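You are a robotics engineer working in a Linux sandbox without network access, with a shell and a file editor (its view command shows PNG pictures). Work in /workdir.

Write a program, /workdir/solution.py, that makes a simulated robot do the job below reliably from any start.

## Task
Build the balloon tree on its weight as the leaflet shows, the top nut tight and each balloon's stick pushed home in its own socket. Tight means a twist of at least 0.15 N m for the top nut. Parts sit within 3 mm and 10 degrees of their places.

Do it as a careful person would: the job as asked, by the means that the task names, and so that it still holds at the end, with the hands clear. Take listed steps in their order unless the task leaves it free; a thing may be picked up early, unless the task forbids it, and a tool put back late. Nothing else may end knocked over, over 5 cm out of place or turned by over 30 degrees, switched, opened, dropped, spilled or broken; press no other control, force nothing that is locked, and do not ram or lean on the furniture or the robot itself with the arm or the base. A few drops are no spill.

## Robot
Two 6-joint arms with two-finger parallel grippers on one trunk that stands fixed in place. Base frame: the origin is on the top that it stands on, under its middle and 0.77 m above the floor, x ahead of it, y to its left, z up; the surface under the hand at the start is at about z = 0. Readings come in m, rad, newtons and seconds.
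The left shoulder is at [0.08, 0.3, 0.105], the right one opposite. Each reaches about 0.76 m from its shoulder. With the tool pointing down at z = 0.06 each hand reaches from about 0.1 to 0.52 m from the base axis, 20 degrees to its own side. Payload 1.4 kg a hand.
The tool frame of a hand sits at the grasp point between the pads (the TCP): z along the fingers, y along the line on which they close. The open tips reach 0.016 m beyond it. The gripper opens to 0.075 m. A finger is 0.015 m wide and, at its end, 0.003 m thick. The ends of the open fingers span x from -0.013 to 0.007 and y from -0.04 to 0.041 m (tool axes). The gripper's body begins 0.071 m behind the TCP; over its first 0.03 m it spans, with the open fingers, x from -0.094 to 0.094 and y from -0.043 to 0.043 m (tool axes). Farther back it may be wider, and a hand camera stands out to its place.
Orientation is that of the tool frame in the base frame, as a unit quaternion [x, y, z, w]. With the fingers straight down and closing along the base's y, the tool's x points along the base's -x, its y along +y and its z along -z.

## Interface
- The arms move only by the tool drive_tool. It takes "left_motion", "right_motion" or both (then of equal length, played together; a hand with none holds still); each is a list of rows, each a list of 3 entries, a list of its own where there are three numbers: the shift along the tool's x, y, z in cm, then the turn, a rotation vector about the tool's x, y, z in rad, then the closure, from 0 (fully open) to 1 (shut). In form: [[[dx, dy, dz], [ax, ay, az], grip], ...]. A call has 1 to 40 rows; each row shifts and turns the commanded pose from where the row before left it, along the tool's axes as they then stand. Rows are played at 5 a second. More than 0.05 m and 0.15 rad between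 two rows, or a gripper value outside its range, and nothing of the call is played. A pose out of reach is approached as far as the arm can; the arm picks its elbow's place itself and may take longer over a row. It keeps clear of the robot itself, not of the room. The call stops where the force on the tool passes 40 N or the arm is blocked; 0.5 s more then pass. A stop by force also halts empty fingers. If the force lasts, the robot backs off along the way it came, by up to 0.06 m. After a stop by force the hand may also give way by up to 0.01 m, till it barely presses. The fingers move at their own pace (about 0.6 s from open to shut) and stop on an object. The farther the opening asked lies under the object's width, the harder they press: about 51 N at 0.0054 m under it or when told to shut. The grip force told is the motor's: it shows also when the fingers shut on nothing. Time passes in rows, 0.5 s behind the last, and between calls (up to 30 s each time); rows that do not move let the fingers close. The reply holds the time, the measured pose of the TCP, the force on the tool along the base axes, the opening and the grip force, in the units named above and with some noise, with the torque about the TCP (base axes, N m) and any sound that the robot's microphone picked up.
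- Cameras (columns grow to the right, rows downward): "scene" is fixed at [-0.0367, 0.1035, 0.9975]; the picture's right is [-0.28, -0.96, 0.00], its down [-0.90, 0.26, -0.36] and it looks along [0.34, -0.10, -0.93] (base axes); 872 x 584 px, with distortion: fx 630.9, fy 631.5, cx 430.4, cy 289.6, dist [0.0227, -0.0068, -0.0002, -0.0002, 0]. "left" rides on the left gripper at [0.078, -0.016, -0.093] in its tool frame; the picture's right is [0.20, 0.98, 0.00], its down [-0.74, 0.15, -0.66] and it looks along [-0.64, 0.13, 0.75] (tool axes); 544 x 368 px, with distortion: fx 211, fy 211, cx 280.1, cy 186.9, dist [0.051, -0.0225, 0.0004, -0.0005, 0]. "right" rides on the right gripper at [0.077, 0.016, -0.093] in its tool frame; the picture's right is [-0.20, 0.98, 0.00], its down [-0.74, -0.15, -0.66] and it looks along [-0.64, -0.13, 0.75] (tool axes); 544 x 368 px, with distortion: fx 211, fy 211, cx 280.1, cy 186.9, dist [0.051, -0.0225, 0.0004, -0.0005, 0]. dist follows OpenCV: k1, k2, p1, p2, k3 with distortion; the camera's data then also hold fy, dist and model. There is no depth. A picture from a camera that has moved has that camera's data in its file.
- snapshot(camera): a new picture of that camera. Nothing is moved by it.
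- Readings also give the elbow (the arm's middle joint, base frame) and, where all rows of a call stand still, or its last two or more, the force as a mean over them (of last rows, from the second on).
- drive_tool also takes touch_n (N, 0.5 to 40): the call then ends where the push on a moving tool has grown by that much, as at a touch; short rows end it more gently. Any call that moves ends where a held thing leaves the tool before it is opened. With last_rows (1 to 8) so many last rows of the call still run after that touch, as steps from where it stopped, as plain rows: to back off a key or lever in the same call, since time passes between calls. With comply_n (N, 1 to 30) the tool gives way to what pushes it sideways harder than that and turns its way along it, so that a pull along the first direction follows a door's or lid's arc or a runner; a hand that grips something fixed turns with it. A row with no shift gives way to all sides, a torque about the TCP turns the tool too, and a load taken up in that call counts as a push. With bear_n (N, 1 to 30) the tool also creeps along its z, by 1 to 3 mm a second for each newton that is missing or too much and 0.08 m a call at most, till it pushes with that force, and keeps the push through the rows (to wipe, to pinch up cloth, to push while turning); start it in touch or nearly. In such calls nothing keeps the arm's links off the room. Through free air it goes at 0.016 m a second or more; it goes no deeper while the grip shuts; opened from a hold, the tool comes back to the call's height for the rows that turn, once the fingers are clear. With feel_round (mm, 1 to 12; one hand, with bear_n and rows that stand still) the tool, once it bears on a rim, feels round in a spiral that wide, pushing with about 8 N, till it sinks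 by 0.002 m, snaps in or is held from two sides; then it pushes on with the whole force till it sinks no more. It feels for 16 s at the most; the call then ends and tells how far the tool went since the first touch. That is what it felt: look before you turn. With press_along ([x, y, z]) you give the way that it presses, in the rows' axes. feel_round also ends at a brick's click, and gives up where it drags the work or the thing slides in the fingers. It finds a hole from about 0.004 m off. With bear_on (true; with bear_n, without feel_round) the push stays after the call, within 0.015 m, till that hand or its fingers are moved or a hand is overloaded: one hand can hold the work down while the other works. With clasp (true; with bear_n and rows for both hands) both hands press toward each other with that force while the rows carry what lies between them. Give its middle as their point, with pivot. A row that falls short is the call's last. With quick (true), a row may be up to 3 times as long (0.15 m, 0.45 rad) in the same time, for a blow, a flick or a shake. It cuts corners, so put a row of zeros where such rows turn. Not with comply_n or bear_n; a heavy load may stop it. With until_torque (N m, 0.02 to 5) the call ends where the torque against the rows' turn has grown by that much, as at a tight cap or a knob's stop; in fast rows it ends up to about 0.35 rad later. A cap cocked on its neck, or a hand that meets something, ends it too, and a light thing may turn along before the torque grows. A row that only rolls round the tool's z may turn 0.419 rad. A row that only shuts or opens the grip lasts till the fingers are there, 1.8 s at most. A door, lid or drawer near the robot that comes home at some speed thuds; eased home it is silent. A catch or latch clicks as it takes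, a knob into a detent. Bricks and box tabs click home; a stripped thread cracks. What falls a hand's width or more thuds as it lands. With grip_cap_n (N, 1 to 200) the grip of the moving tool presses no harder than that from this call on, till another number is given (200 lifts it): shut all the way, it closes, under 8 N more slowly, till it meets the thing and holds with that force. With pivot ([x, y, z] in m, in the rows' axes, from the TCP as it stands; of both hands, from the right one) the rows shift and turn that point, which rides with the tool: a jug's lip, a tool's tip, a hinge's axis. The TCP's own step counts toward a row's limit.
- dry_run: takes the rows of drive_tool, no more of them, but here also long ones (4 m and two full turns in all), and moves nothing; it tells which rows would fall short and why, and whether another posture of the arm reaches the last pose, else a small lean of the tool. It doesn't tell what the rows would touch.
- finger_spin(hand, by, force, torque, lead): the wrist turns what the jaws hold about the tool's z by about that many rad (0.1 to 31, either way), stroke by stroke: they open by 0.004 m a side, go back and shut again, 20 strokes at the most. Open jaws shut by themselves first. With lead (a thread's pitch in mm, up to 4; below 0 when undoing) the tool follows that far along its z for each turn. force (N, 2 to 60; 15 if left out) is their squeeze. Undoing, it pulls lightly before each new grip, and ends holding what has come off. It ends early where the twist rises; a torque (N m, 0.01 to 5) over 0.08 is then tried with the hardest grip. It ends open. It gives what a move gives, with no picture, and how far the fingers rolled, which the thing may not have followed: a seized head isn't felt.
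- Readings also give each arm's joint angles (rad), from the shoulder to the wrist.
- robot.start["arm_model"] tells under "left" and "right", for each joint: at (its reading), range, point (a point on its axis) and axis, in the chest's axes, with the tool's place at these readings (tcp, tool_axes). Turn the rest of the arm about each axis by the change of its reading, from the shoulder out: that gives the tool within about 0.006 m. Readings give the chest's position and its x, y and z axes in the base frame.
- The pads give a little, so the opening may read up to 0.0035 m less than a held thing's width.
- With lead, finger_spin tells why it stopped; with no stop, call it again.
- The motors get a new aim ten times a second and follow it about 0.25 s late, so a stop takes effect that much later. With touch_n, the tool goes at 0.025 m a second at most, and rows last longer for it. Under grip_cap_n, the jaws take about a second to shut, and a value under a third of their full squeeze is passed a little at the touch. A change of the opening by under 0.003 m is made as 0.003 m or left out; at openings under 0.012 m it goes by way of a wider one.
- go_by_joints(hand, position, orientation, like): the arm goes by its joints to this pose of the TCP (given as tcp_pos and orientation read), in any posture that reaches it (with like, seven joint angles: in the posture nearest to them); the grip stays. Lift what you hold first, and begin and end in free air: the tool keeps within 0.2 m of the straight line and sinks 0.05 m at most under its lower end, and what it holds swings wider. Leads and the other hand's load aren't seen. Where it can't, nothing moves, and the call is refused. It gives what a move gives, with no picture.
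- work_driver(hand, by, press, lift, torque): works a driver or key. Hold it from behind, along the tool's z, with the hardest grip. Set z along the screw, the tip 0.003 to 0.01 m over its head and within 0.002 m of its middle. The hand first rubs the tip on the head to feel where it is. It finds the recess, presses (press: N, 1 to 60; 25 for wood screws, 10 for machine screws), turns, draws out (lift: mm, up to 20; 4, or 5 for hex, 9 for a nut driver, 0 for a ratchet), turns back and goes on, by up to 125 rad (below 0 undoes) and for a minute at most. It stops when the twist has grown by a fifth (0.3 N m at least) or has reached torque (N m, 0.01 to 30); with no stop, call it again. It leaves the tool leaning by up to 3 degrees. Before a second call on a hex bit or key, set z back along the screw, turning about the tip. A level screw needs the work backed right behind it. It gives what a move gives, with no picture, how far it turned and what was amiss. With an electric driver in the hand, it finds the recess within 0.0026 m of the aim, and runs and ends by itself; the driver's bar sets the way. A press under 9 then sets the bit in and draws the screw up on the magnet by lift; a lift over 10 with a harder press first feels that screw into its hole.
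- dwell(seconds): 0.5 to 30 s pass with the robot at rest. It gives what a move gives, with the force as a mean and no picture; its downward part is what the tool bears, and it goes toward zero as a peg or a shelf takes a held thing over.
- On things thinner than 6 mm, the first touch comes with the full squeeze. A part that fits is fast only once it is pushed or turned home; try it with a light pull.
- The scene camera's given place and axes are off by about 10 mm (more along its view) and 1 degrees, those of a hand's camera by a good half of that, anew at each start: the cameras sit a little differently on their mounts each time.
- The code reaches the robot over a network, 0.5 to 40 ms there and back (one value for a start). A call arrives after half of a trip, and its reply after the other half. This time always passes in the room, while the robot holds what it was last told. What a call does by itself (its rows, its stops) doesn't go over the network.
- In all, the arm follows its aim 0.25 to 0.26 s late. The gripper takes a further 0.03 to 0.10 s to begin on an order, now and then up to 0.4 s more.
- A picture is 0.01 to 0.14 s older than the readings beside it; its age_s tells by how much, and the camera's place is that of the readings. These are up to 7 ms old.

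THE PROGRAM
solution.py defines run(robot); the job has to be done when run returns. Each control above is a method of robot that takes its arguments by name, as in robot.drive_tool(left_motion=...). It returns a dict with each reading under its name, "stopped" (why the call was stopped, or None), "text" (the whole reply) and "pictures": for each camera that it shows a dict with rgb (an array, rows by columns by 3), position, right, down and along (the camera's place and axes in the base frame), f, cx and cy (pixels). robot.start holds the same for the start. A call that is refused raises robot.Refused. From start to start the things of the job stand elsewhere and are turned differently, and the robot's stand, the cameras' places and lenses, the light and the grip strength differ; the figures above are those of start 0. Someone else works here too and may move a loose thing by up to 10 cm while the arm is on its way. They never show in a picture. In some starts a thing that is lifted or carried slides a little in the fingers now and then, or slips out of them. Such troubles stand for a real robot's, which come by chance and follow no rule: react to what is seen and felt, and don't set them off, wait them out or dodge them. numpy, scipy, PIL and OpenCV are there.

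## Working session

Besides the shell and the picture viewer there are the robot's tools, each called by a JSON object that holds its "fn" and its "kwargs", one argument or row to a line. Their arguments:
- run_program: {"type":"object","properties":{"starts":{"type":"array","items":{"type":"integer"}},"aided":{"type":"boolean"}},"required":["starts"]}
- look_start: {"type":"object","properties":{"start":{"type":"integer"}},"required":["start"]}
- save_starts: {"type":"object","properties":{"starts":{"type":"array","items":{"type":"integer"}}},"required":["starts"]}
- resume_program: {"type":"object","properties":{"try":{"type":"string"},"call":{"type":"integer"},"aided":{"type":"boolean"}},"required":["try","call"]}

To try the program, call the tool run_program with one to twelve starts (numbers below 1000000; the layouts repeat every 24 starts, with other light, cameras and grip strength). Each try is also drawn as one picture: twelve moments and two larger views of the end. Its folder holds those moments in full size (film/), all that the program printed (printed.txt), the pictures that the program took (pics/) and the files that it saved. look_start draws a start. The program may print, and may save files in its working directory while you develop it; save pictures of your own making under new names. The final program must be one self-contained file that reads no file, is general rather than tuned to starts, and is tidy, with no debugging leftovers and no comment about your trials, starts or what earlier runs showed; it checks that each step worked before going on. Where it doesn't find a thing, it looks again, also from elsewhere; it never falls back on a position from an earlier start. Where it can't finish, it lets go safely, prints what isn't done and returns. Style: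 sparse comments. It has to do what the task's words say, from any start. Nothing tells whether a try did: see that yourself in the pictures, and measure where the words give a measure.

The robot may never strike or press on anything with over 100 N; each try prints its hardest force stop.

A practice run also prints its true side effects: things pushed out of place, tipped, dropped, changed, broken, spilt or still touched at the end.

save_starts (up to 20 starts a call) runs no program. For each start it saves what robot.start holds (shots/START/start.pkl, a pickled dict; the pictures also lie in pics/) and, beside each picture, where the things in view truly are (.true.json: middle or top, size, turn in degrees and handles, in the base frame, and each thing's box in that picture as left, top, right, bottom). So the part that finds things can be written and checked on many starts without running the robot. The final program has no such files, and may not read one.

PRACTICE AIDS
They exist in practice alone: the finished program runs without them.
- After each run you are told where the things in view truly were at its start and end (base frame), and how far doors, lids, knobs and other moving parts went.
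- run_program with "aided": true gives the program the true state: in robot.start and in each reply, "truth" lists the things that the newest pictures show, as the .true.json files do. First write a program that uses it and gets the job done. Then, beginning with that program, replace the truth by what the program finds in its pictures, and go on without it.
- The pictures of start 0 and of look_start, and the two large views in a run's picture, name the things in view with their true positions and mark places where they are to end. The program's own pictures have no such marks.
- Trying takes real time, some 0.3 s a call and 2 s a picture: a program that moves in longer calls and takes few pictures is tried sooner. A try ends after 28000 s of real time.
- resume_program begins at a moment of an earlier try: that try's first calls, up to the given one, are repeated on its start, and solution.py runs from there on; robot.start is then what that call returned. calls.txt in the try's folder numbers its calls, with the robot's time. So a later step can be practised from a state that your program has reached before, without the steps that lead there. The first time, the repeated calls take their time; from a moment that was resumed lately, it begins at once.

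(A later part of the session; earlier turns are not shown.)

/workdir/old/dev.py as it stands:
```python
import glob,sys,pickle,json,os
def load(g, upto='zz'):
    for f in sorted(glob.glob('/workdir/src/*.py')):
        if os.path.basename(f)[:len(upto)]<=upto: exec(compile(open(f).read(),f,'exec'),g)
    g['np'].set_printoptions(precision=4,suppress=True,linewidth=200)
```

```bash
cd /workdir && grep -n -B8 -A22 'weight [0-9]*/[0-9.]*!' runs/048_start215/log.txt | cut -c1-220 | head -60; cat src/l_plan.py
```

```text
598-== ck #1226 t1922 cpu 218 wall 2032
599-choose (<left pink heart>) (pink) ((False 0 14) (False 0.001 40)) -> (<left pink heart> pink left stick/a-47/z41 [347 127   5] (body/a-35/z106 [505  79 197])) #1227 t1922 
600-take left pink stick/a-47/z41 [347 127   5] 6 #1227 t1922
601-  backed off left [-19.  15.  34.] #1229 t1925
602-    look #1231 l: pink 73/0.42 weight 60/0.35
603-    look #1233 l: pink 68/0.42 weight 61/0.37
604-  grip left pink stick/a-47/z41 [1 0 0] (left) 6 -> gap4.4 F[2 1 0] #1236 t1936 
605-draw_out True steps 4 [-1.  -0.1 15.7] gap5.0 F[ 3  1 -1] #1240 t1939
606:look #1243 l: pink 63/0.48 weight 26/0.09!
607-load pink moved [ 0.5  0.3 -1.1  2.2  0.2 -1.9] gap4.4 F[ 0  0 -4]
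608-== ck (trouble) #1244 t1943
609-recover  #1244 t1943
610-  locate weight -> False [260 -23   0] #1249 t1945 
611-== ck #1250 t1946 cpu 220 wall 2058
612-choose (<left pink heart>) (pink) ((False 0 14) (False 0.001 40)) -> (<left pink heart> pink left held/a-44/z0 None (body/a-35/z106 [512 223 270])) #1250 t1946 
613-hand_over left body/a-35/z106 [512 223 270] #1250 t1946
614-  look #1252 l: pink 63/0.46
615-  load pink moved [ 0.2 -0.1 -0.1 -0.2 -0.1  0. ] gap4.4 F[5 1 3]
616-  look #1256 l+r: pink 98/0.52
617-  look #1256 l+r: pink 98/0.53
618-  look #1256 l+r: pink 98/0.53
619-  load pink moved [ 0.5 -0.1 -0.  -0.6 -0.3  0.3] gap4.4 F[5 0 4]
620-    look #1258 l+r: pink 97/0.53
621-    look #1261 l+r: pink 94/0.51
622-  grip right pink body/a-35/z106 [0 0 0] (left right) -> gap30.9 F[-8 -6 -1] #1264 t1965 
623-  look #1269 l+r: pink 108/0.48
624-  look #1269 l+r: pink 108/0.49
625-  look #1269 l+r: pink 106/0.48
626-  load pink moved [ 0.5  0.  -0.4 -0.7 -0.1  1.1] gap30.9 F[-8 -5  0]
627-== ck #1270 t1971 cpu 223 wall 2086
628-choose (<left pink heart>) (pink) ((False 0 14) (False 0.001 40)) -> (<left pink heart> pink right held/a36/z0 None None) #1270 t1971 


# ---------------------------------------------------------------- deciding what to do next

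NUT_GRIP = 0.145
EFFORTS = (False, 0, 14), (False, 0.001, 40), (True, 0, 14), (True, 0.002, 40)


def eases(options):
    return {grasp: ease for grasp, (ease, _) in options.items()}


def over_nut(hand, W, rolls, tilt=0.0):
    """Tool poses that hold the nut from above, rolled clockwise by these angles."""
    spot = apply(W, [[0, 0, NUT_GRIP]])
    outward = heading(spot - BASE * [1, -1 if hand == 'left' else 1, 1])
    return pose(rz(outward) @ ry(PI - tilt) @ rz(rolls), spot)


def footprint_room(Ws, bodies):
    edge = np.linspace(-1, 1, 9)
    grids = (edge, edge[::8]), (edge[::8], edge), (edge[2::4], edge[2::4])
    P = np.vstack([brick(0.065 * xs, 0.07 * ys, (0.008, 0.03)) for xs, ys in grids])
    return clearance_of(apply(Ws, P), 0, bodies, False)


def tree_bodies(W, filled):
    return [(SHAPES['weight'], W)] + [(shape, W @ T) for shape, T in (place.body for place in filled)]


class Planner(Handler):

    def __init__(self, robot):
        super().__init__(robot)
        self.placed, self.crowding, self.proven = {}, {}, {}
        self.any_spin, self.leeway, self.tries = EFFORTS[0]

    def open_places(self):
        """The places of the first step of the leaflet that isn't done."""
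        rest = [place for place in PLACES if place not in self.placed]
        return [place for place in rest if place.step == rest[0].step]

    def site(self, place):
        """Where a place truly is."""
        if place.host in self.placed:
            return self.where(self.placed[place.host]) @ inv(place.host.T) @ place.T
        return self.weight.T @ place.T

    def put_options(self, hand, place, candidates, but=(), leeway=0.0, filled=()):
        room = self.room(hand, (OTHER[hand], *but), laden=False)
        room.bodies += [(SHAPES[other.kind], self.site(other)) for other in filled]
        poses = self.site(place) @ symmetries(place.kind, self.any_spin and place.kind in SUNK)
        leeway += self.leeway
        if place.kind in BALLOONS:
            others = [(t.shape, self.where(t)) for t in self.parts(BALLOONS) if t not in but and t.parent not in HANDS] + FIXTURES
            P = shape_beads(SHAPES[place.kind])[:, :3]
            poses = poses[np.all([clearance_of(apply(raised(poses, up), P), 0, others) > need - leeway
                                  for up, need in ((0, 0.001), (place.depth + HOVER, 0.006))], 0)]
        return rated(room, poses, candidates, place.putting, leeway) if len(poses) and candidates else {}

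    def passing(self, thing, giver, firsts, lasts, tries):
        """A handover from one of the giver's rated grasps to one of the other hand's: (first, second, pose), or None."""
        for first, second, Ts in islice(self.matches(thing, giver, firsts, lasts), tries):
            T = self.meeting(thing, giver, first, second, Ts)
            if T is not None:
                return first, second, T
        return None

    def passing_back(self, thing, giver, firsts, lasts, tries):
        """The first of two handovers that lead to another of the giver's own grasps."""
        for choosy in (1, 0):
            between = {**{grasp: choosy * grasp.merit for grasp in grasps(thing.kind)}, **self.proven.get(thing.kind, {})}
            for first, second, Ts in islice(self.matches(thing, giver, firsts, between), 4 * tries):
                if self.passing(thing, OTHER[giver], {second: 0}, lasts, 2):
                    T = self.meeting(thing, giver, first, second, Ts)
                    if T is not None:
                        self.proven.setdefault(thing.kind, {})[second] = 1
                        return first, second, T
        return None

    def way(self, place, thing, starts, hops, ends):
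        """How to get to the place from one of each hand's rated grasps by so many handovers: (worth, hand, grasp, handover)."""
        if hops == 0:
            leeway = 0.003 if thing.parent else 0
            return [(starts[hand][grasp] + ease, hand, grasp, None) for hand in starts
                    for grasp, ease in eases(self.put_options(hand, place, list(starts[hand]), (thing,), leeway)).items()]
        if hops == 1:
            ends[place, thing] = {hand: eases(self.put_options(hand, place, grasps(thing.kind), (thing,))) for hand in HANDS}
        found = {}
        for hand in starts:
            lasts = ends[place, thing][OTHER[hand] if hops == 1 else hand]
            found[hand] = lasts and (self.passing if hops == 1 else self.passing_back)(thing, hand, starts[hand], lasts, self.tries)
        return [(starts[hand][plan[0]], hand, plan[0], plan[1:]) for hand, plan in found.items() if plan]

    def by_urgency(self, places):
        """The places in groups; those that their neighbours would close in come first."""
        if len(places) < 2 or places[0].kind not in BALLOONS:
            return [places]
        key = tuple(places)
        if key not in self.crowding:
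            loose = [thing for thing in self.parts({place.kind for place in places}) if thing.parent is not self.weight]
            self.crowding = {key: {place: sum(max(ease - grasp.merit, 0) for hand in HANDS for grasp, ease in eases(self.put_options(
                hand, place, grasps(place.kind), loose, filled=[other for other in places if other is not place])).items())
                for place in places}}
        room = self.crowding[key]
        cramped = [place for place in sorted(places, key=room.get) if room[place] < 2.5]
        return [[place] for place in cramped] + [[place for place in places if place not in cramped]]

    def choose(self, places, things, efforts):
        """The next thing to move: (place, thing, hand, grasp, pose to take it at, handover), or None."""
        self.any_spin, self.leeway, self.tries = EFFORTS[0]
        groups = self.by_urgency(places)
        for self.any_spin, self.leeway, self.tries in efforts:
            options = {thing: {thing.parent: {self.holding(thing.parent): (0, None)}} if thing.parent else
                       {hand: self.take_options(hand, thing, self.leeway) for hand in HANDS} for thing in things}
            starts = {thing: {hand: eases(own) for hand, own in options[thing].items() if own} for thing in things}
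            for group in groups:
                ends = {}
                for hops in range(3):
                    plans = [(*plan, place, thing) for place in group for thing in things if thing.kind == place.kind and starts[thing]
                             for plan in self.way(place, thing, starts[thing], hops, ends)]
                    if plans:
                        _, hand, grasp, handover, place, thing = max(plans, key=lambda plan: plan[0])
                        return place, thing, hand, grasp, options[thing][hand][grasp][1], handover
        return None

    def in_the_way(self, places, things):
        """A loose part that keeps the hands from the things, and how to take it: (part, hand, grasp, pose), or None."""
        middles = np.array([apply(self.where(thing), thing.shape.middle) for thing in things])
        near = sorted((t for t in self.parts() if t.parent is None and t not in things),
                      key=lambda t: norm(apply(t.T, t.shape.middle) - middles).min())[:5]
        for self.ignored in [[t] for t in near] + [near[:n] for n in range(2, len(near) + 1)]:
            helps, parts, self.ignored = self.choose(places, things, EFFORTS[1:2]), self.ignored, []
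            found = helps and self.any_take(parts[::-1], 0.001)
            if found:
                return found
        return None

    def any_take(self, parts, leeway):
        """The first of the parts that a hand can take, and how, or None."""
        for part in parts:
            options = [(ease - abs(grasp.G[2, 2]), hand, grasp, T) for hand in HANDS
                       for grasp, (ease, T) in self.take_options(hand, part, leeway).items()]
            if options:
                return part, *max(options, key=lambda option: option[0])[1:]
        return None

    def putting_ease(self, place, filled, pairs, W):
        """How well a hand gets to the place, by one of these ways, if the weight stands at W."""
        gone = self.parts({other.kind for other in PLACES if other.step <= place.step})
        bodies, found = tree_bodies(W, filled) + self.bodies((*HANDS, *self.tree(), *gone)), [0, 0]
        for width in {grasp.width for grasp, _ in pairs}:
            group = [pair for pair in pairs if pair[0].width == width]
            stages = place.putting(W @ np.array([T for _, T in group]), np.array([grasp.G for grasp, _ in group]), group[0][0])
            for hand in HANDS:
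                found += list(ease_of(Room(hand, self.world, bodies, WIDE), stages))
        return np.mean(sorted(found)[-2:])

    def taking_ease(self, thing, W):
        """How well a hand gets to a loose part when its turn comes, if the weight stands at W."""
        step = max(place.step for place in PLACES if place.kind == thing.kind)
        tree = tree_bodies(W, [place for place in PLACES if place.step < step + (thing.kind in BALLOONS)])
        self.ignored = self.tree() + self.parts()
        options = [ease for hand in HANDS for ease in eases(self.take_options(hand, thing, 0.001, tree)).values()]
        self.ignored = []
        return min(len(options), 8) / 8

    def best_stand(self):
        """Where the weight should stand so that the arms reach all places, and all loose parts."""
        W = self.weight.T
        grid = brick(np.arange(0.18, 0.33, 0.02), np.arange(-0.1, 0.11, 0.02), np.arange(24) * PI / 12)
        around = self.bodies((*HANDS, *self.tree()))
        Ws = pose(rz(grid[:, 2]), grid * [1, 1, 0])
        Ws = np.concatenate([[W], Ws[footprint_room(Ws, around + FIXTURES) > 0.012]])
        rooms = {hand: Room(hand, self.world, [], WIDE) for hand in HANDS}
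        nut = np.max([rooms[hand].solve(over_nut(hand, Ws, np.array([-1.5, 0, 1.5])))[1].min(1) for hand in HANDS], 0)
        turn = np.abs(wrap(heading(Ws[:, :3, 0]) - heading(W[:3, 0])))
        worth = 4 * np.minimum(nut - 0.06, 0) - 0.06 * turn - 0.2 * norm(Ws[:, :3, 3] - W[:3, 3])
        near = [t for t in self.parts() if t.parent is None and t.T[2, 2] < 0.95 and abs(t.T[1, 3]) < 0.25]
        rough, cases = worth.copy(), []
        for thing in near:
            rough -= 4 * np.maximum(0.2 - norm(Ws[:, :2, 3] - thing.T[:2, 3]), 0)
        for k, place in enumerate(PLACES[::-1]):
            earlier = [other for other in PLACES if other.step < place.step]
            mates = [other for other in PLACES if other.step == place.step and other is not place]
            variants = ((earlier + mates, 0), (earlier, 0.5))[:1 + (place.step > 6)]
            cases.append([(place, filled, place.access(filled), toll) for filled, toll in variants])
            alive, gain = np.argsort(-rough)[:max(900 >> k // 2, 120)], -1
            for _, _, pairs, toll in filter(lambda case: case[2], cases[-1]):
                tools = np.array([[raised(T, up) @ grasp.G for up in (0, place.depth + HOVER)] for grasp, T in pairs])
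                margins = np.hstack([room.solve(Ws[alive, None, None] @ tools)[1].min(2) for room in rooms.values()])
                gain = np.maximum(gain, np.clip(np.sort(margins, 1)[:, -4:].mean(1) - 0.1, -0.2, 0.2) * (1 - toll) - 0.05 * toll)
            rough[np.setdiff1d(np.arange(len(Ws)), alive)] = -99
            rough[alive] += gain + 3 * np.minimum(gain - 0.05, 0)
        best = []
        for k in [0, *np.argsort(-rough)[:120]]:
            room = footprint_room(np.array([blend(W, Ws[k], s) for s in np.linspace(0, 1, 12)]), around)
            fresh = all(differ('weight', Ws[k], Ws[other], 0.025, 0.3) for _, other, _ in best)
            if len(best) < 12 and fresh and room.min() > min(room[0] - 0.002, 0.008):
                each = [max(self.putting_ease(*case[:3], Ws[k]) * (1 - case[3]) for case in variants) for variants in cases]
                takes = sum(0.5 * np.sqrt(self.taking_ease(thing, Ws[k])) for thing in near)
                best.append((worth[k] + min(each) + np.mean(each) + takes + 0.05 * (k == 0), k, each))
        self.debug = best, Ws, nut
        return Ws[max(best)[1]]
```

```bash
cd /workdir && export OMP_NUM_THREADS=1 OPENBLAS_NUM_THREADS=1 && cat ends.py && python ends.py ends045.txt | cut -c1-260; cat src/i_plan.py
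```

```text
import sys,numpy as np
for l in open(sys.argv[1]):
    p=l.strip().split('|'); s,_,x,y,a=p[0].split(); x,y,a=float(x),float(y),float(a); c,n=np.cos(np.radians(a)),np.sin(np.radians(a)); out=[]
    for q in p[1:]:
        k,*v=q.split(); v=list(map(float,v)); dx,dy=v[0]-x,v[1]-y; u,w=c*dx+n*dy,-n*dx+c*dy
        if k in('h4','h2'): per=90 if k=='h4' else 180; out.append('%s %+d'%(k,(v[3]-a+per/2)%per-per/2))
        elif k in('pink','teal','purple'): out.append('%s r%.0f a%.0f z%d y%d'%(k[:2],np.hypot(u,w),np.degrees(np.arctan2(w,u)),v[2],(v[3]-a+90)%180-90))
        elif k in('star','bow'): out.append('%s %.0f,%.0f'%(k,u,w))
    print(s,' | '.join(out))
200 bow 1,-47 | h4 -1 | h2 -3 | pi r74 a-136 z109 y-23 | pi r74 a-45 z109 y21 | te r77 a133 z111 y21 | te r77 a44 z111 y-23 | pu r62 a-1 z162 y-8 | pu r62 a177 z161 y19 | star 0,-2
201 bow 1,-49 | h4 -3 | h2 -3 | pi r74 a-48 z109 y19 | pi r73 a-138 z110 y-7 | te r76 a42 z111 y-25 | te r77 a132 z111 y19 | pu r63 a-4 z162 y-2 | pu r61 a179 z162 y-4 | star 0,0
202 bow -0,-47 | h4 -1 | h2 -4 | pi r73 a-46 z109 y21 | pi r73 a-137 z109 y14 | te r77 a134 z111 y21 | te r76 a44 z111 y-24 | pu r62 a177 z162 y-10 | pu r62 a-3 z162 y-5 | star -0,-2
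203 bow -0,-48 | h4 +1 | h2 -5 | pi r73 a-135 z109 y-21 | pi r73 a-44 z109 y23 | te r77 a46 z111 y-21 | te r77 a135 z111 y23 | pu r63 a-5 z161 y-27 | pu r62 a174 z162 y-11 | star 0,0
204 bow -1,-49 | h4 -2 | h2 -5 | pi r74 a-47 z109 y20 | pi r74 a-137 z109 y-24 | te r76 a43 z111 y-24 | te r77 a133 z111 y20 | pu r61 a-7 z162 y-3 | pu r61 a177 z162 y-8 | star -3,-0
205 bow 0,-48 | h4 -2 | h2 -4 | pi r74 a-46 z109 y-16 | pi r73 a-136 z109 y-23 | te r77 a44 z111 y-22 | te r77 a133 z111 y20 | pu r62 a175 z161 y4 | pu r63 a-3 z161 y-24 | star -0,-3
206 bow -1,-48 | h4 -1 | h2 -2 | pi r74 a-46 z109 y21 | pi r74 a-137 z109 y-23 | te r76 a44 z111 y-23 | te r76 a134 z112 y6 | pu r62 a-5 z161 y10 | pu r62 a179 z162 y-2 | star 1,-2
207 bow -1,-48 | h4 +1 | h2 -3 | pi r74 a-134 z109 y-21 | pi r74 a-45 z109 y23 | te r76 a46 z111 y-21 | te r76 a136 z111 y23 | pu r62 a-5 z161 y11 | pu r63 a178 z161 y19 | star -1,-1
208 bow -1,-48 | h4 -2 | h2 -3 | pi r74 a-48 z109 y20 | pi r75 a-137 z109 y-24 | te r76 a42 z111 y-24 | te r76 a134 z111 y20 | pu r62 a178 z162 y-2 | pu r62 a-4 z161 y19 | star -3,-1
209 bow 1,-48 | h4 -1 | h2 -4 | pi r74 a-46 z109 y20 | pi r74 a-136 z109 y-23 | te r77 a133 z111 y20 | te r77 a43 z111 y-23 | pu r62 a-4 z162 y-1 | pu r61 a176 z162 y2 | star -0,1


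# ---------------------------------------------------------------- choosing grasps

APPROACH, LIFT, HOVER = 0.045, 0.035, 0.012


def symmetries(kind, any_spin=False):
    n = 16 if any_spin else SHAPES[kind].fold or 24
    turns = pose(rz(np.arange(n) * 2 * PI / n))
    return np.concatenate([turns, turns @ pose(rx(PI))]) if kind == 'sleeve' else turns


class Grasp:
    """G is the tool's pose in the thing's frame; the pads meet the thing at the origin of its frame 'spot'."""

    def __init__(self, name, spot, width, merit, G, slack=0.016, approach=APPROACH):
        self.name, self.spot, self.width, self.merit, self.G, self.slack = name, spot, width, merit, G, slack
        self.opening, self.approach = width + slack, approach

    def turned(self, S):
        return Grasp(self.name, S @ self.spot, self.width, self.merit, S @ self.G, self.slack, self.approach)

    def widened(self, more):
        return Grasp(self.name, self.spot, self.width, self.merit, self.G, self.slack + more, self.approach)

    def room_round(self, shape, backs):
        """How near the open hand gets to the thing when it is drawn back by these distances."""
        B, way = tool_beads('left', self.opening), np.array([backed(self.G, back) for back in backs])
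        return clearance_of(apply(way, B[:, :3]), B[:, 3], [(shape, np.eye(4))], False)

    def opens_round(self, shape):
        return self.room_round(shape, (0, 0.012, 0.03)).min() > 0.002

    def led_in(self, shape):
        """The same grasp, approached from where the thing is no longer between the fingers."""
        backs = APPROACH * np.array([1, 1.5, 2])
        self.approach = backs[np.argmax(np.r_[self.room_round(shape, backs[:2]) > self.slack / 2 + 0.002, True])]
        return self


def pinches(name, width, merit, heights, azimuths=(0,), depths=(0.002, 0.009), at=np.eye(4)):
    """Grasps across the z axis of a frame, from all sides."""
    return [Grasp(name, spot, width, merit - 12 * depth, spot @ pose(ry(PI + pitch)) @ pose(None, [0.002, 0, -depth]))
            for z in heights for azimuth in azimuths for spot in [at @ pose(rz(azimuth), [0, 0, z])]
            for pitch in np.arange(-15, 15) * PI / 15 for depth in depths]


def grasps(kind):
    shape = SHAPES[kind]
    if hasattr(shape, 'grasps'):
        return shape.grasps
    if kind in BALLOONS:
        found = [grasp.widened(0.006) for grasp in pinches('body', 0.032, 0.3, [BELLY[kind] - 0.002], depths=(0.003,))]
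        found += pinches('stick', 0.006, 0, (0.032, 0.041), np.arange(8) * PI / 8, (0.005, 0.0115))
        found += pinches('stick', 0.006, -0.2, (0.012, 0.022), np.arange(-1, 2) * PI / 12, (0.0115,))
    elif kind in SOCKETS:
        found = pinches('socket', 0.0142, 0, [-0.0075], np.arange(4) * PI / 2, (0.004, 0.009), SOCKETS[kind][0])
        found += pinches('body', 0.028, 0.2, [0.01]) if kind == 'hub2' else []
        found += pinches('faces', HUB, -0.2, [0], (0, PI), (0.005, 0.01), pose(rx(PI / 2), [0, 0, HUB / 2]))
    elif kind == 'bow':
        found = pinches('dome', 0.039, 0, [0.008], np.arange(4) * PI / 8, (0.004, 0.01))
        found += pinches('peg', 0.006, -0.2, [-0.0075], np.arange(4) * PI / 8, (0.0105,))
    elif kind == 'weight':
        found = pinches('rod', 0.0098, 0, (0.07, 0.085, 0.1), np.arange(4) * PI / 2, (-0.003,))
    else:
        width, length, off = (0.022, SLEEVE, 0.004) if kind == 'sleeve' else (0.0254, NUT, 0.009)
        found = pinches('body', width, 0, [0]) + pinches('body', width, -12 * off, (-off, off))
        found += [g for g in pinches('faces', length, -0.4, [0], (0, PI), (0.008,), pose(rx(PI / 2))) if g.G[1, 2] > 0.99]
    G, B = np.array([g.G for g in found]), np.array([tool_beads('left', g.width) for g in found])
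    fits = clearance_of(apply(G, B[..., :3]), B[..., 3], [(shape, np.eye(4))], False) > -0.0015
    shape.grasps = [grasp.led_in(shape) for grasp, ok in zip(found, fits) if ok and grasp.opens_round(shape)]
    return shape.grasps


def backed(T, distance):
    return T @ pose(None, [0, 0, -distance])


def raised(T, distance):
    return T @ pose(None, [0, 0, distance])


def ease_of(room, stages, leeway=0.0):
    """How comfortable runs of tool poses are, or -1; each stage is (poses, opening, clearance needed)."""
    solved = [room.solve(Ts) for Ts, _, _ in stages]
    margin = np.min([m for _, m in solved], 0) - 0.1 + 20 * leeway
    steady = np.max([np.abs(q - solved[0][0]).max(-1) for q, _ in solved], 0) < 1.1
    mishaps = room.mishaps(stages[0][0])
    spare = np.where((margin > 0) & steady & (mishaps < 2), 0.008, -1)
    for (q, _), (_, gap, need) in zip(solved, stages):
        i = np.flatnonzero(spare > 0)
        spare[i] = np.minimum(spare[i], room.clearance(q[i], tool_beads(room.hand, gap)) - need + leeway)
    return np.where(spare > 0, (np.sqrt(np.clip(margin, 0, 0.3)) + 4 * np.sqrt(np.abs(spare))) / (1 + 3 * mishaps), -1)


def rated(room, poses, candidates, stages, leeway=0.0, skew=0.0):
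    """For each grasp that works at one of the thing's poses, turned by skew about the pads: (ease, the best such pose)."""
    out = {}
    for sizes in {(grasp.width, grasp.approach) for grasp in candidates}:
        group = [grasp for grasp in candidates if (grasp.width, grasp.approach) == sizes]
        pads = (poses[:, None] @ np.array([grasp.spot for grasp in group]))[..., :3, 3]
        T = pose(rz(skew), pads - pads @ rz(skew).T) @ poses[:, None]
        G = np.tile([grasp.G for grasp in group], (len(poses), 1, 1))
        ease = ease_of(room, stages(T.reshape(-1, 4, 4), G, group[0]), leeway).reshape(len(poses), -1)
        out.update({g: (e.max() + g.merit, T[e.argmax(), k]) for k, (g, e) in enumerate(zip(group, ease.T)) if e.max() >= 0})
    return out


def taking(T, G, grasp, graze=0.0):
    """The stages of picking a thing up; the fingertips may graze what it lies on."""
    tools = T @ G
    way_in = [(backed(tools, share * grasp.approach), grasp.opening, need) for share, need in ((0.22, 0.003), (0.5, 0.004), (1, 0.006))]
    return [(shifted(tools, graze * EZ), grasp.opening, 0.0015), *way_in, (shifted(tools, LIFT * EZ), grasp.width, 0.003)]


def hand_room(hand, pairs):
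    """For pairs of grasps, the first by this hand: how near the hands get while either comes or goes."""
    room = np.ones(len(pairs))
    for mover, order in ((hand, 1), (OTHER[hand], -1)):
        for widths in {(a.width, b.width) for a, b in pairs}:
            i = [k for k, (a, b) in enumerate(pairs) if (a.width, b.width) == widths and room[k] > 0]
            if i:
                moving, still = zip(*(pairs[k][::order] for k in i))
                T = inv(np.array([g.G for g in still])) @ np.array([g.G for g in moving])
                bodies = hand_bodies(np.eye(4), still[0].width)
                for gap, back in ((moving[0].width, 0), *((moving[0].opening, back) for back in (0, 0.012, 0.03))):
                    B = tool_beads(mover, gap)
                    room[i] = np.minimum(room[i], clearance_of(apply(backed(T, back), B[:, :3]), B[:, 3], bodies, False))
    return room


class Place:
    """Where a part belongs in the weight's frame, and how far above that (along its z) it starts to go in."""

    def __init__(self, step, name, kind, T, depth, host=None, rest=0.0):
        self.step, self.name, self.kind, self.T, self.depth, self.host, self.rest = step, name, kind, T, depth, host, rest
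        self.body = SHAPES[kind], T

    def putting(self, T, G, grasp):
        tools, free = raised(T, self.rest) @ G, grasp.width + 0.008
        return [(tools, free, 0.002), (raised(T, (self.rest + self.depth) / 2) @ G, grasp.width, 0.003),
                (raised(T, self.depth + HOVER) @ G, grasp.width, 0.006), (backed(tools, 0.03), free, 0.003)]

    def access(self, filled, n=70):
        """Some ways for a hand to put the part here when those places are filled: (grasp, pose) pairs."""
        bodies, found = [(SHAPES['weight'], np.eye(4))] + [place.body for place in filled], []
        pairs = [(grasp, self.T @ S) for grasp in grasps(self.kind) for S in symmetries(self.kind)]
        for width in {grasp.width for grasp in grasps(self.kind)}:
            group = [pair for pair in pairs if pair[0].width == width]
            group = [group[k] for k in RNG.permutation(len(group))[:900]]
            T, G, fit = np.array([T for _, T in group]), np.array([g.G for g, _ in group]), np.arange(len(group))
            for tools, gap, need in self.putting(T, G, group[0][0]):
                B = tool_beads('left', gap)
                fit = fit[clearance_of(apply(tools[fit], B[:, :3]), B[:, 3], bodies) > need] if len(fit) else fit
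            found += [group[k] for k in fit[:n]]
        return found


def leaflet_steps():
    """The places in the order of the leaflet; the weight's front is its -y side."""
    low, high, plug = DECK + SLEEVE, DECK + 2 * SLEEVE + HUB, 0.018

    def on_rod(step, name, kind, bottom, rest=0.0):
        T = pose(None, [0, 0, bottom - SHAPES[kind].corners[:, 2].min()])
        return Place(step, name, kind, T, ROD_TOP - bottom, rest=rest)

    def balloon(step, name, kind, host, k):
        mouth = host.T @ SOCKETS[host.kind][k]
        return Place(step, name, kind, raised(pose(swing(EZ, mouth[:3, 2]), mouth[:3, 3]), 0.0012 - plug), plug, host)

    four, two = on_rod(3, 'four-socket hub', 'hub4', low), on_rod(5, 'two-socket hub', 'hub2', high)
    return [on_rod(2, 'lower sleeve', 'sleeve', DECK), Place(2, 'bow', 'bow', pose(None, BOW_HOLE), PEG), four,
            on_rod(4, 'upper sleeve', 'sleeve', low + HUB), two, on_rod(6, 'top nut', 'nut', high + HUB, 0.0072),
            Place(7, 'star', 'star', pose(None, [0, 0, high + HUB + NUT - plug]), plug),
            balloon(7, 'right purple heart', 'purple', two, 0), balloon(7, 'left purple heart', 'purple', two, 1),
            balloon(8, 'right teal balloon', 'teal', four, 0), balloon(8, 'left teal balloon', 'teal', four, 1),
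            balloon(8, 'left pink heart', 'pink', four, 2), balloon(8, 'right pink heart', 'pink', four, 3)]


PLACES = leaflet_steps()
TOP_NUT = PLACES[5]
```

```bash
cd /workdir && cat truth.py | head -40; grep -h -- '-> off' runs/048_start21[0-3]/log.txt | grep -E 'pink|teal|purple|star' | cut -c1-220; grep -l 'spin\|yaw' t1[01][0-9].py
```

```text
import json,pickle
def truth(s):
    T={}
    for c in ['scene','left','right']:
        for t in json.load(open(f'/workdir/shots/{s}/pics/000_{c}.true.json'))['things']:
            T[(t['name'],tuple(t['centre']))]=t
    return [T[k] for k in sorted(T)]
  -> off [ -0.   -0.1   1.   -4.5   0.2 179.2] TRUE weight [264, -1, 64] y-166.0 t0 | purple [325, 10, 162] y12.0 t35 | purple [342, 283, 73] y-90.0 t2  cpu6
  -> off [ -0.1   0.3   1.1   4.1   1.9 179.7] TRUE weight [264, -1, 64] y-166.0 t0 | star [261, -3, 198] y-168.0 t3  cpu6
  -> off [ 0.1 -0.1 -0.2 -0.1  2.3 -0.2] TRUE weight [264, -1, 64] y-166.0 t0 | purple [325, 10, 162] y12.0 t35 | purple [203, -13, 162] y15.0 t36  cpu7
  -> off [ -0.3   0.2  -0.3  -2.9   1.5 175.7] TRUE weight [264, -1, 64] y-166.0 t0 | teal [329, -40, 112] y-165.0 t54 | teal [517, -41, 12] y31.0 t83  cpu8
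  -> off [-0.3  0.2  0.4  2.3 -1.4 -2.5] TRUE weight [264, -1, 64] y-166.0 t0 | pink [270, 316, 73] y-90.0 t3 | pink [304, 61, 110] y-7.0 t54  cpu8
  -> off [-0.   0.1  0.5  1.2  2.2  0. ] TRUE weight [264, -1, 64] y-166.0 t0 | pink [202, 38, 110] y28.0 t54 | pink [304, 62, 109] y-9.0 t54  cpu9
  -> off [  -0.1   -0.     1.1   -2.7   -3.2 -178.5] TRUE weight [264, -1, 64] y-166.0 t0 | teal [329, -42, 111] y177.0 t54 | teal [222, -64, 112] y176.0 t54  cpu19
  -> off [-0.2 -0.1  0.7 -0.5 -2.7 -0.4] TRUE weight [205, -42, 64] y-34.0 t0 | purple [158, -2, 162] y139.0 t35 | purple [344, 233, 73] y-90.0 t2  cpu6
  -> off [  -0.2   -0.1    0.4   -3.6   -1.  -179.7] TRUE weight [205, -42, 64] y-34.0 t0 | purple [157, -3, 162] y139.0 t36 | purple [253, -80, 162] y-40.0 t35  cpu13
  -> off [ -0.1  -0.1  -0.   -0.3   3.9 178.8] TRUE weight [205, -42, 64] y-34.0 t0 | star [207, -39, 198] y-36.0 t3  cpu7
  -> off [  -0.2    0.1    0.1    2.1    2.5 -179.5] TRUE weight [205, -42, 64] y-34.0 t0 | pink [271, 266, 73] y-90.0 t3 | pink [132, -53, 110] y-49.0 t54  cpu8
  -> off [ -0.3  -0.1  -0.3   3.4   3.7 175.6] TRUE weight [205, -42, 64] y-34.0 t0 | teal [280, -28, 112] y-54.0 t54 | teal [334, -468, 12] y23.0 t83  cpu7
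  -> off [ 0.1 -0.1 -0.2  1.3  0.8  0.2] TRUE weight [205, -42, 64] y-34.0 t0 | pink [218, -114, 110] y158.0 t54 | pink [132, -53, 109] y-58.0 t54  cpu9
  -> off [  0.    0.2  -0.1  -3.5   2.9 179.8] TRUE weight [205, -42, 64] y-34.0 t0 | teal [281, -29, 111] y-57.0 t54 | teal [192, 33, 112] y-20.0 t54  cpu9
  -> off [  -0.1    0.1    0.9   -4.3   -0.1 -179.3] TRUE weight [204, -18, 64] y-17.0 t0 | purple [262, -40, 162] y-16.0 t36  cpu6
  -> off [-0.2 -0.1  1.1  0.2 -2.8 -0.3] TRUE weight [204, -18, 64] y-17.0 t0 | purple [146, 3, 162] y158.0 t36 | purple [262, -40, 162] y-15.0 t36  cpu7
  -> off [-0.2 -0.4  1.   1.9 -0.7 -1.3] TRUE weight [204, -17, 64] y-17.0 t0 | star [203, -20, 198] y166.0 t4  cpu6
  -> off [0.3 0.2 0.3 1.9 1.7 2.1] TRUE weight [204, -17, 64] y-17.0 t0 | pink [266, 314, 73] y-87.0 t2 | pink [238, -82, 110] y-180.0 t54  cpu7
  -> off [-0.2  0.1  0.4 -2.  -1.3 -0.1] TRUE weight [204, -17, 64] y-17.0 t0 | teal [170, 51, 112] y177.0 t54 | teal [266, 80, 12] y104.0 t83  cpu8
  -> off [  0.    0.    0.6  -3.8  -3.4 177.2] TRUE weight [204, -17, 64] y-17.0 t0 | pink [139, -51, 110] y-37.0 t54 | pink [238, -83, 109] y-176.0 t54  cpu9
  -> off [ 0.2 -0.1  0.9 -2.4  0.5 -3.8] TRUE weight [204, -17, 64] y-17.0 t0 | teal [169, 51, 111] y-176.0 t54 | teal [272, 18, 111] y-39.0 t54  cpu7
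  -> off [ -0.1   0.    0.9  -2.5  -0.2 179.8] TRUE weight [306, 58, 64] y-51.0 t0 | purple [269, 108, 162] y-53.0 t35 | purple [342, 320, 73] y-67.0 t2  cpu6
  -> off [   0.4   -0.2   -1.2    1.3   -0.1 -179.6] TRUE weight [306, 58, 64] y-51.0 t0 | star [307, 58, 198] y-51.0 t0  cpu6
  -> off [   0.3   -0.1    0.2   -2.3   -1.9 -179.2] TRUE weight [306, 58, 64] y-51.0 t0 | purple [269, 108, 162] y-53.0 t36 | purple [343, 9, 162] y127.0 t35  cpu7
  -> off [-0.2  0.2 -0.1  2.4 -1.8 -2.4] TRUE weight [306, 58, 64] y-51.0 t0 | pink [272, 358, 73] y-85.0 t2 | pink [233, 68, 110] y109.0 t54  cpu8
  -> off [  -0.1   -0.1   -0.5    2.6   -3.3 -179. ] TRUE weight [306, 58, 64] y-51.0 t0 | teal [196, 319, 76] y-89.0 t3 | teal [315, 134, 112] y-35.0 t54  cpu8
  -> off [ 0.3 -0.1 -0.1 -2.6  1.4 -2. ] TRUE weight [306, 58, 64] y-51.0 t0 | teal [382, 49, 112] y107.0 t54 | teal [316, 134, 111] y-30.0 t54  cpu7
  -> off [   0.2    0.2    0.4   -2.5    4.  -179. ] TRUE weight [306, 58, 64] y-51.0 t0 | pink [298, -15, 110] y146.0 t54 | pink [233, 68, 109] y106.0 t54  cpu10
t110.py
t112.py
t113.py
t114.py
```

```bash
cd /workdir && for f in t110.py t112.py t113.py t114.py; do echo "## $f"; cat $f | cut -c1-260; done; cat exp3.py; cat dev.py | cut -c1-200
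```

```text
## t110.py
import re,glob,sys,numpy as np
from scipy.spatial.transform import Rotation as R
for d in sorted(d for p in sys.argv[1:] for d in glob.glob('runs/%s_start*'%p)):
    L=open(d+'/log.txt').read(); row=[]
    for m in re.finditer(r'\nput \w+ <([^>]*(?:heart|balloon|star))> #',L):
        s=L[m.start():]; s=s[:s.index('== ck')]; t=re.search(r'-> off \[(.*?)\]',s)
        if t:
            v=np.array(t.group(1).split(),float); M=R.from_rotvec(np.radians(v[3:])).as_matrix()
            spin=(np.degrees(np.arctan2(M[1,0]-M[0,1],M[0,0]+M[1,1]))+90)%180-90
            pre=L[:m.start()].rsplit('\n',1)[-1]
            row.append('%s%+d%s'%(''.join(w[:2] for w in m.group(1).split()[-2:-1]) or 'st',round(spin),'~'*('spin' in pre)))
    print(d[5:].replace('_start','/'),' '.join('%-7s'%r for r in row))
## t112.py
from x import *
PICS[0]=False; LOG[0]=open('/dev/null','w')
for n in (1027,1053,1079,1105,1131,1157,1183):
    job=offline('044_start109',n)
    for t in job.world.things: t.shape=SHAPES[t.kind]
    place=job.open_places()[0]; t=[t for t in job.parts(['teal']) if t.parent is None][0]; row=[]
    for job.any_spin,job.leeway,job.tries in EFFORTS:
        tk={h:job.take_options(h,t,job.leeway) for h in HANDS}; en={h:job.put_options(h,place,grasps('teal'),(t,)) for h in HANDS}
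        row.append('take %d/%d put %d/%d'%(*map(len,tk.values()),*map(len,en.values())))
    print(n,' | '.join(row))
print([desc(g) for g in en['left']],[desc(g) for g in en['right']],[desc(g) for g in tk['left']])
## t113.py
from x import *
PICS[0]=False; LOG[0]=open('/dev/null','w')
job=offline('044_start109',1079)
for t in job.world.things: t.shape=SHAPES[t.kind]
place=job.open_places()[0]; t=[t for t in job.parts(['teal']) if t.parent is None][0]
job.any_spin,job.leeway,job.tries=EFFORTS[1]
firsts=eases(job.take_options('left',t,job.leeway)); lasts=eases(job.put_options('left',place,grasps('teal'),(t,)))
print(len(grasps('teal')),len(firsts),len(lasts))
from collections import Counter
t0=time.time(); A=[g for g in grasps('teal') if job.passing(t,'right',{g:0},lasts,2)]; print(len(A),time.time()-t0,Counter(desc(g).split('/')[0]+desc(g).split('/')[2] for g in A))
t0=time.time(); B=[g for g in A if job.passing(t,'left',firsts,{g:0},2)]; print(len(B),time.time()-t0,Counter(desc(g) for g in B))
for k in range(6):
    t0=time.time(); r=job.passing(t,'left',firsts,{g:0 for g in A},40); print(r and (desc(r[0]),desc(r[1])),'%.1f'%(time.time()-t0))
for k in range(4):
    t0=time.time(); job.proven={}; r=job.passing_back(t,'left',firsts,lasts,40); print('old',r and (desc(r[0]),desc(r[1])),'%.1f'%(time.time()-t0))
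## t114.py
from x import *
PICS[0]=False; LOG[0]=open('/dev/null','w')
def pb(self, thing, giver, firsts, lasts, tries, mode):
    G=grasps(thing.kind)
    between = {g:{'merit':g.merit,'flat':0,'anti':-g.merit}[mode] for g in G}
    n=0; seen=[]
    for first, second, Ts in islice(self.matches(thing, giver, firsts, between), 4 * tries):
        n+=1; seen.append(desc(second).split('/')[0])
        if self.passing(thing, OTHER[giver], {second: 0}, lasts, 2):
            T = self.meeting(thing, giver, first, second, Ts)
            if T is not None: return n, desc(first),desc(second)
    from collections import Counter
    return n,None,Counter(seen)
for ck in (1053,1079,1131):
    job=offline('044_start109',ck)
    for t in job.world.things: t.shape=SHAPES[t.kind]
    place=job.open_places()[0]; t=[t for t in job.parts(['teal']) if t.parent is None][0]
    job.any_spin,job.leeway,job.tries=EFFORTS[1]
    for hand in HANDS:
        firsts=eases(job.take_options(hand,t,job.leeway)); lasts=eases(job.put_options(hand,place,grasps('teal'),(t,)))
        print(ck,hand,len(firsts),len(lasts),len(eases(job.put_options(OTHER[hand],place,grasps('teal'),(t,)))))
        if not firsts or not lasts: continue
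        for mode in ('merit','flat','anti'):
            for k in range(2):
                t0=time.time(); r=pb(job,t,hand,firsts,lasts,40,mode); print('  ',mode,r,'%.1f'%(time.time()-t0))
from x import *
def run(robot):
    TROUBLE[1]=25; WALL[0]=6000; full(robot)
import glob,sys,pickle,json,os,copyreg,importlib
def source():
    return ''.join(open(f).read() for f in sorted(glob.glob('/workdir/src/*.py')))
def build():
    s=source()
    if not os.path.exists('/workdir/sol.py') or open('/workdir/sol.py').read()!=s:
        tmp='/workdir/sol.%d.tmp'%os.getpid(); open(tmp,'w').write(s); os.replace(tmp,'/workdir/sol.py')
build()
import sol
sol.np.set_printoptions(precision=4,suppress=True,linewidth=200)
NAMED={**sol.SHAPES,'FINGER':sol.FINGER,'PALM':sol.PALM,**{'L%d'%k:s for k,s in enumerate(sol.LINKS)}}
def named(k): return NAMED[k]
def _red(s):
    for k,v in NAMED.items():
        if v is s: return named,(k,)
    return object.__reduce_ex__(s,2)
copyreg.pickle(sol.Shape,_red)
def place_no(k): return sol.PLACES[k]
copyreg.pickle(sol.Place,lambda p:(place_no,(sol.PLACES.index(p),)))
def load(g,upto=None): g.update({k:v for k,v in vars(sol).items() if not k.startswith('__')})
STD=('tcp_pos','orientation','ft_force','wrist_torque','finger_gap','grip_force','joint angles','elbow','mean force','chest','joints allow')
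def odd(text): return [l for l in text.split('\n') if l.strip() and not l.startswith('t:') and not any(k in l.split(':')[0] for k in STD)]
class Rec:
    """Wraps the robot and logs every call."""
    def __init__(s,robot,n=0): s.robot,s.start,s.Refused,s.log,s.n,s.truth=robot,robot.start,robot.Refused,[],n,robot.start.get('truth')
    def __getattr__(s,name):
        if name.startswith('__'): raise AttributeError(name)
        def call(**kw):
            try: r=getattr(s.robot,name)(**kw)
            except s.Refused as e: print('  REFUSED after #%d %s: %s %s'%(s.n,name,e,[round(v,2) for v in kw.get('like',[])])); raise
            s.n+=1
            s.log.append((name,kw,{k:v for k,v in r.items() if k!='pictures'})); s.truth=r.get('truth') or s.truth
            if name not in('snapshot','dry_run') and (odd(r['text']) or r.get('stopped')): print('  #%d %s: %s | %s'%(s.n,name,r.get('stopped'),' / '.join(odd(r['text']))[:400]))
            return r
        return call
```

```bash
cd /workdir && export OMP_NUM_THREADS=1 OPENBLAS_NUM_THREADS=1 && grep -n "truth=r.get" x.py | cut -c200-500; sed -n '140,175p' x.py | cut -c1-250; cat > t117.py <<'E'
import re,glob
for d in sorted(glob.glob('runs/048_start*')):
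    L=open(d+'/log.txt').read(); print(d[-3:],[ (m.group(1),m.group(2)) for m in re.finditer(r'\nput \w+ <([^>]*(?:heart|balloon|star))> #\d+ t(\d+)',L)],L.strip().split('\n')[-1][:40])
E
python t117.py | cut -c1-330; ls runs/048_start210 | grep -v -E '^(raw|look|ck)'; cat runs/048_start210/pics/$(ls runs/048_start210/pics | grep json | tail -1) | head -c 600
```

```text
'sol.py' in f.filename][::-1],truth=r.get('truth') if len(aims)>999 else None),open('moves.pkl','ab')); return r
        except EOFError: return out
Rig.snap=snap
_adv=Builder.advance
def advance(s):
    save(s); say('== ck',now(s),'cpu %.0f wall %.0f'%(time.process_time(),time.time()-T0))
    if time.time()-T0>WALL[0]: raise RuntimeError('out of wall time')
    return _adv(s)
Builder.advance=advance
_rec=Builder.recover
def recover(s):
    TROUBLE[0]+=1
    if TROUBLE[0]>TROUBLE[1]: raise RuntimeError('too many setbacks')
    s.in_trouble=True; save(s); s.in_trouble=False; say('== ck (trouble)',now(s)); return _rec(s)
Builder.recover=recover
def shot_of(run,n,cam):
    import json; f='/workdir/runs/%s/pics/%03d_%s'%(run,n,cam); p=json.load(open(f+'.json')); p['rgb']=cv2.imread(f+'.png')[...,::-1]; return p
def full(robot,steps=None):
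    LOG[0]=open('log.txt','w'); job=None
    try:
        if robot.start['t']>0: job=resumed(robot)
        else: job=Builder(dev.Rec(robot)); job.survey()
        if steps: steps(job)
        else:
            if getattr(job,'in_trouble',False): job.recover()
            job.build(); job.stand_down()
        print('undone',job.undone(),now(job),'cpu %.0f'%time.process_time(),'rss %d'%(resource.getrusage(0).ru_maxrss/1024))
    except Exception:
        print(''.join(traceback.format_exc().splitlines(True)[-3:])); say(traceback.format_exc())
        if job: save(job,'crash')
210 [('left purple heart', '890'), ('star', '984'), ('right purple heart', '1072'), ('left teal balloon', '1162'), ('left pink heart', '1243'), ('right pink heart', '1312'), ('right teal balloon', '1449')] stand_down  #1015 t1589
211 [('left purple heart', '1076'), ('right purple heart', '1175'), ('star', '1333'), ('left pink heart', '1425'), ('right teal balloon', '1531'), ('right pink heart', '1614'), ('left teal balloon', '1716')] stand_down  #1122 t1784
212 [('right purple heart', '895'), ('left purple heart', '988'), ('star', '1079'), ('right pink heart', '1172'), ('left teal balloon', '1279'), ('left pink heart', '1380'), ('right teal balloon', '1515')] stand_down  #995 t1580
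213 [('left purple heart', '845'), ('star', '912'), ('right purple heart', '1001'), ('left pink heart', '1069'), ('left teal balloon', '1147'), ('right teal balloon', '1267'), ('right pink heart', '1379')] stand_down  #933 t1469
214 [('star', '1265'), ('right purple heart', '1338'), ('left purple heart', '1508'), ('right pink heart', '1584'), ('left teal balloon', '1646'), ('left pink heart', '1800'), ('right teal balloon', '1924')] stand_down  #1311 t1987
215 [('right purple heart', '1365'), ('left purple heart', '1464'), ('star', '1591'), ('right pink heart', '1716'), ('left teal balloon', '1780'), ('right teal balloon', '1874'), ('left pink heart', '1971')] stand_down  #1310 t2034
216 [('right purple heart', '924'), ('left purple heart', '1016'), ('star', '1109'), ('left pink heart', '1214'), ('right pink heart', '1304'), ('left teal balloon', '1363'), ('right teal balloon', '1497')] stand_down  #1006 t1565
217 [('right purple heart', '892'), ('left purple heart', '980'), ('star', '1068'), ('right teal balloon', '1135'), ('right pink heart', '1215'), ('left pink heart', '1327'), ('left teal balloon', '1452')] stand_down  #999 t1522
218 [('right purple heart', '908'), ('star', '965'), ('left purple heart', '1049'), ('right pink heart', '1121'), ('right teal balloon', '1183'), ('left pink heart', '1281'), ('left teal balloon', '1416')] stand_down  #959 t1490
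219 [('left purple heart', '894'), ('right purple heart', '980'), ('star', '1107'), ('left teal balloon', '1176'), ('left pink heart', '1236'), ('right pink heart', '1300'), ('right teal balloon', '1429')] stand_down  #982 t1495
220 [('left purple heart', '937'), ('right purple heart', '1040'), ('star', '1134'), ('right pink heart', '1250'), ('right teal balloon', '1350'), ('right teal balloon', '1456'), ('left pink heart', '1576'), ('left teal balloon', '1676')] stand_down  #1127 t1745
221 [('star', '906'), ('left purple heart', '969'), ('right purple heart', '1230'), ('right teal balloon', '1297'), ('left teal balloon', '1422'), ('right pink heart', '1492'), ('left pink heart', '1593')] stand_down  #1061 t1664
calls.txt
film
film.png
log.txt
moves.pkl
pics
printed.txt
solution.py
{"position": [0.0343, 0.0918, 0.0672], "right": [0.0117, 0.8676, -0.4971], "down": [-0.1945, 0.4896, 0.8499], "along": [0.9808, 0.0867, 0.1745], "f": 211.0, "cx": 280.1, "cy": 186.9, "fy": 211.0, "dist": [0.051, -0.0225, 0.0004, -0.0005, 0], "model": "radial", "age_s": 0.073}
```

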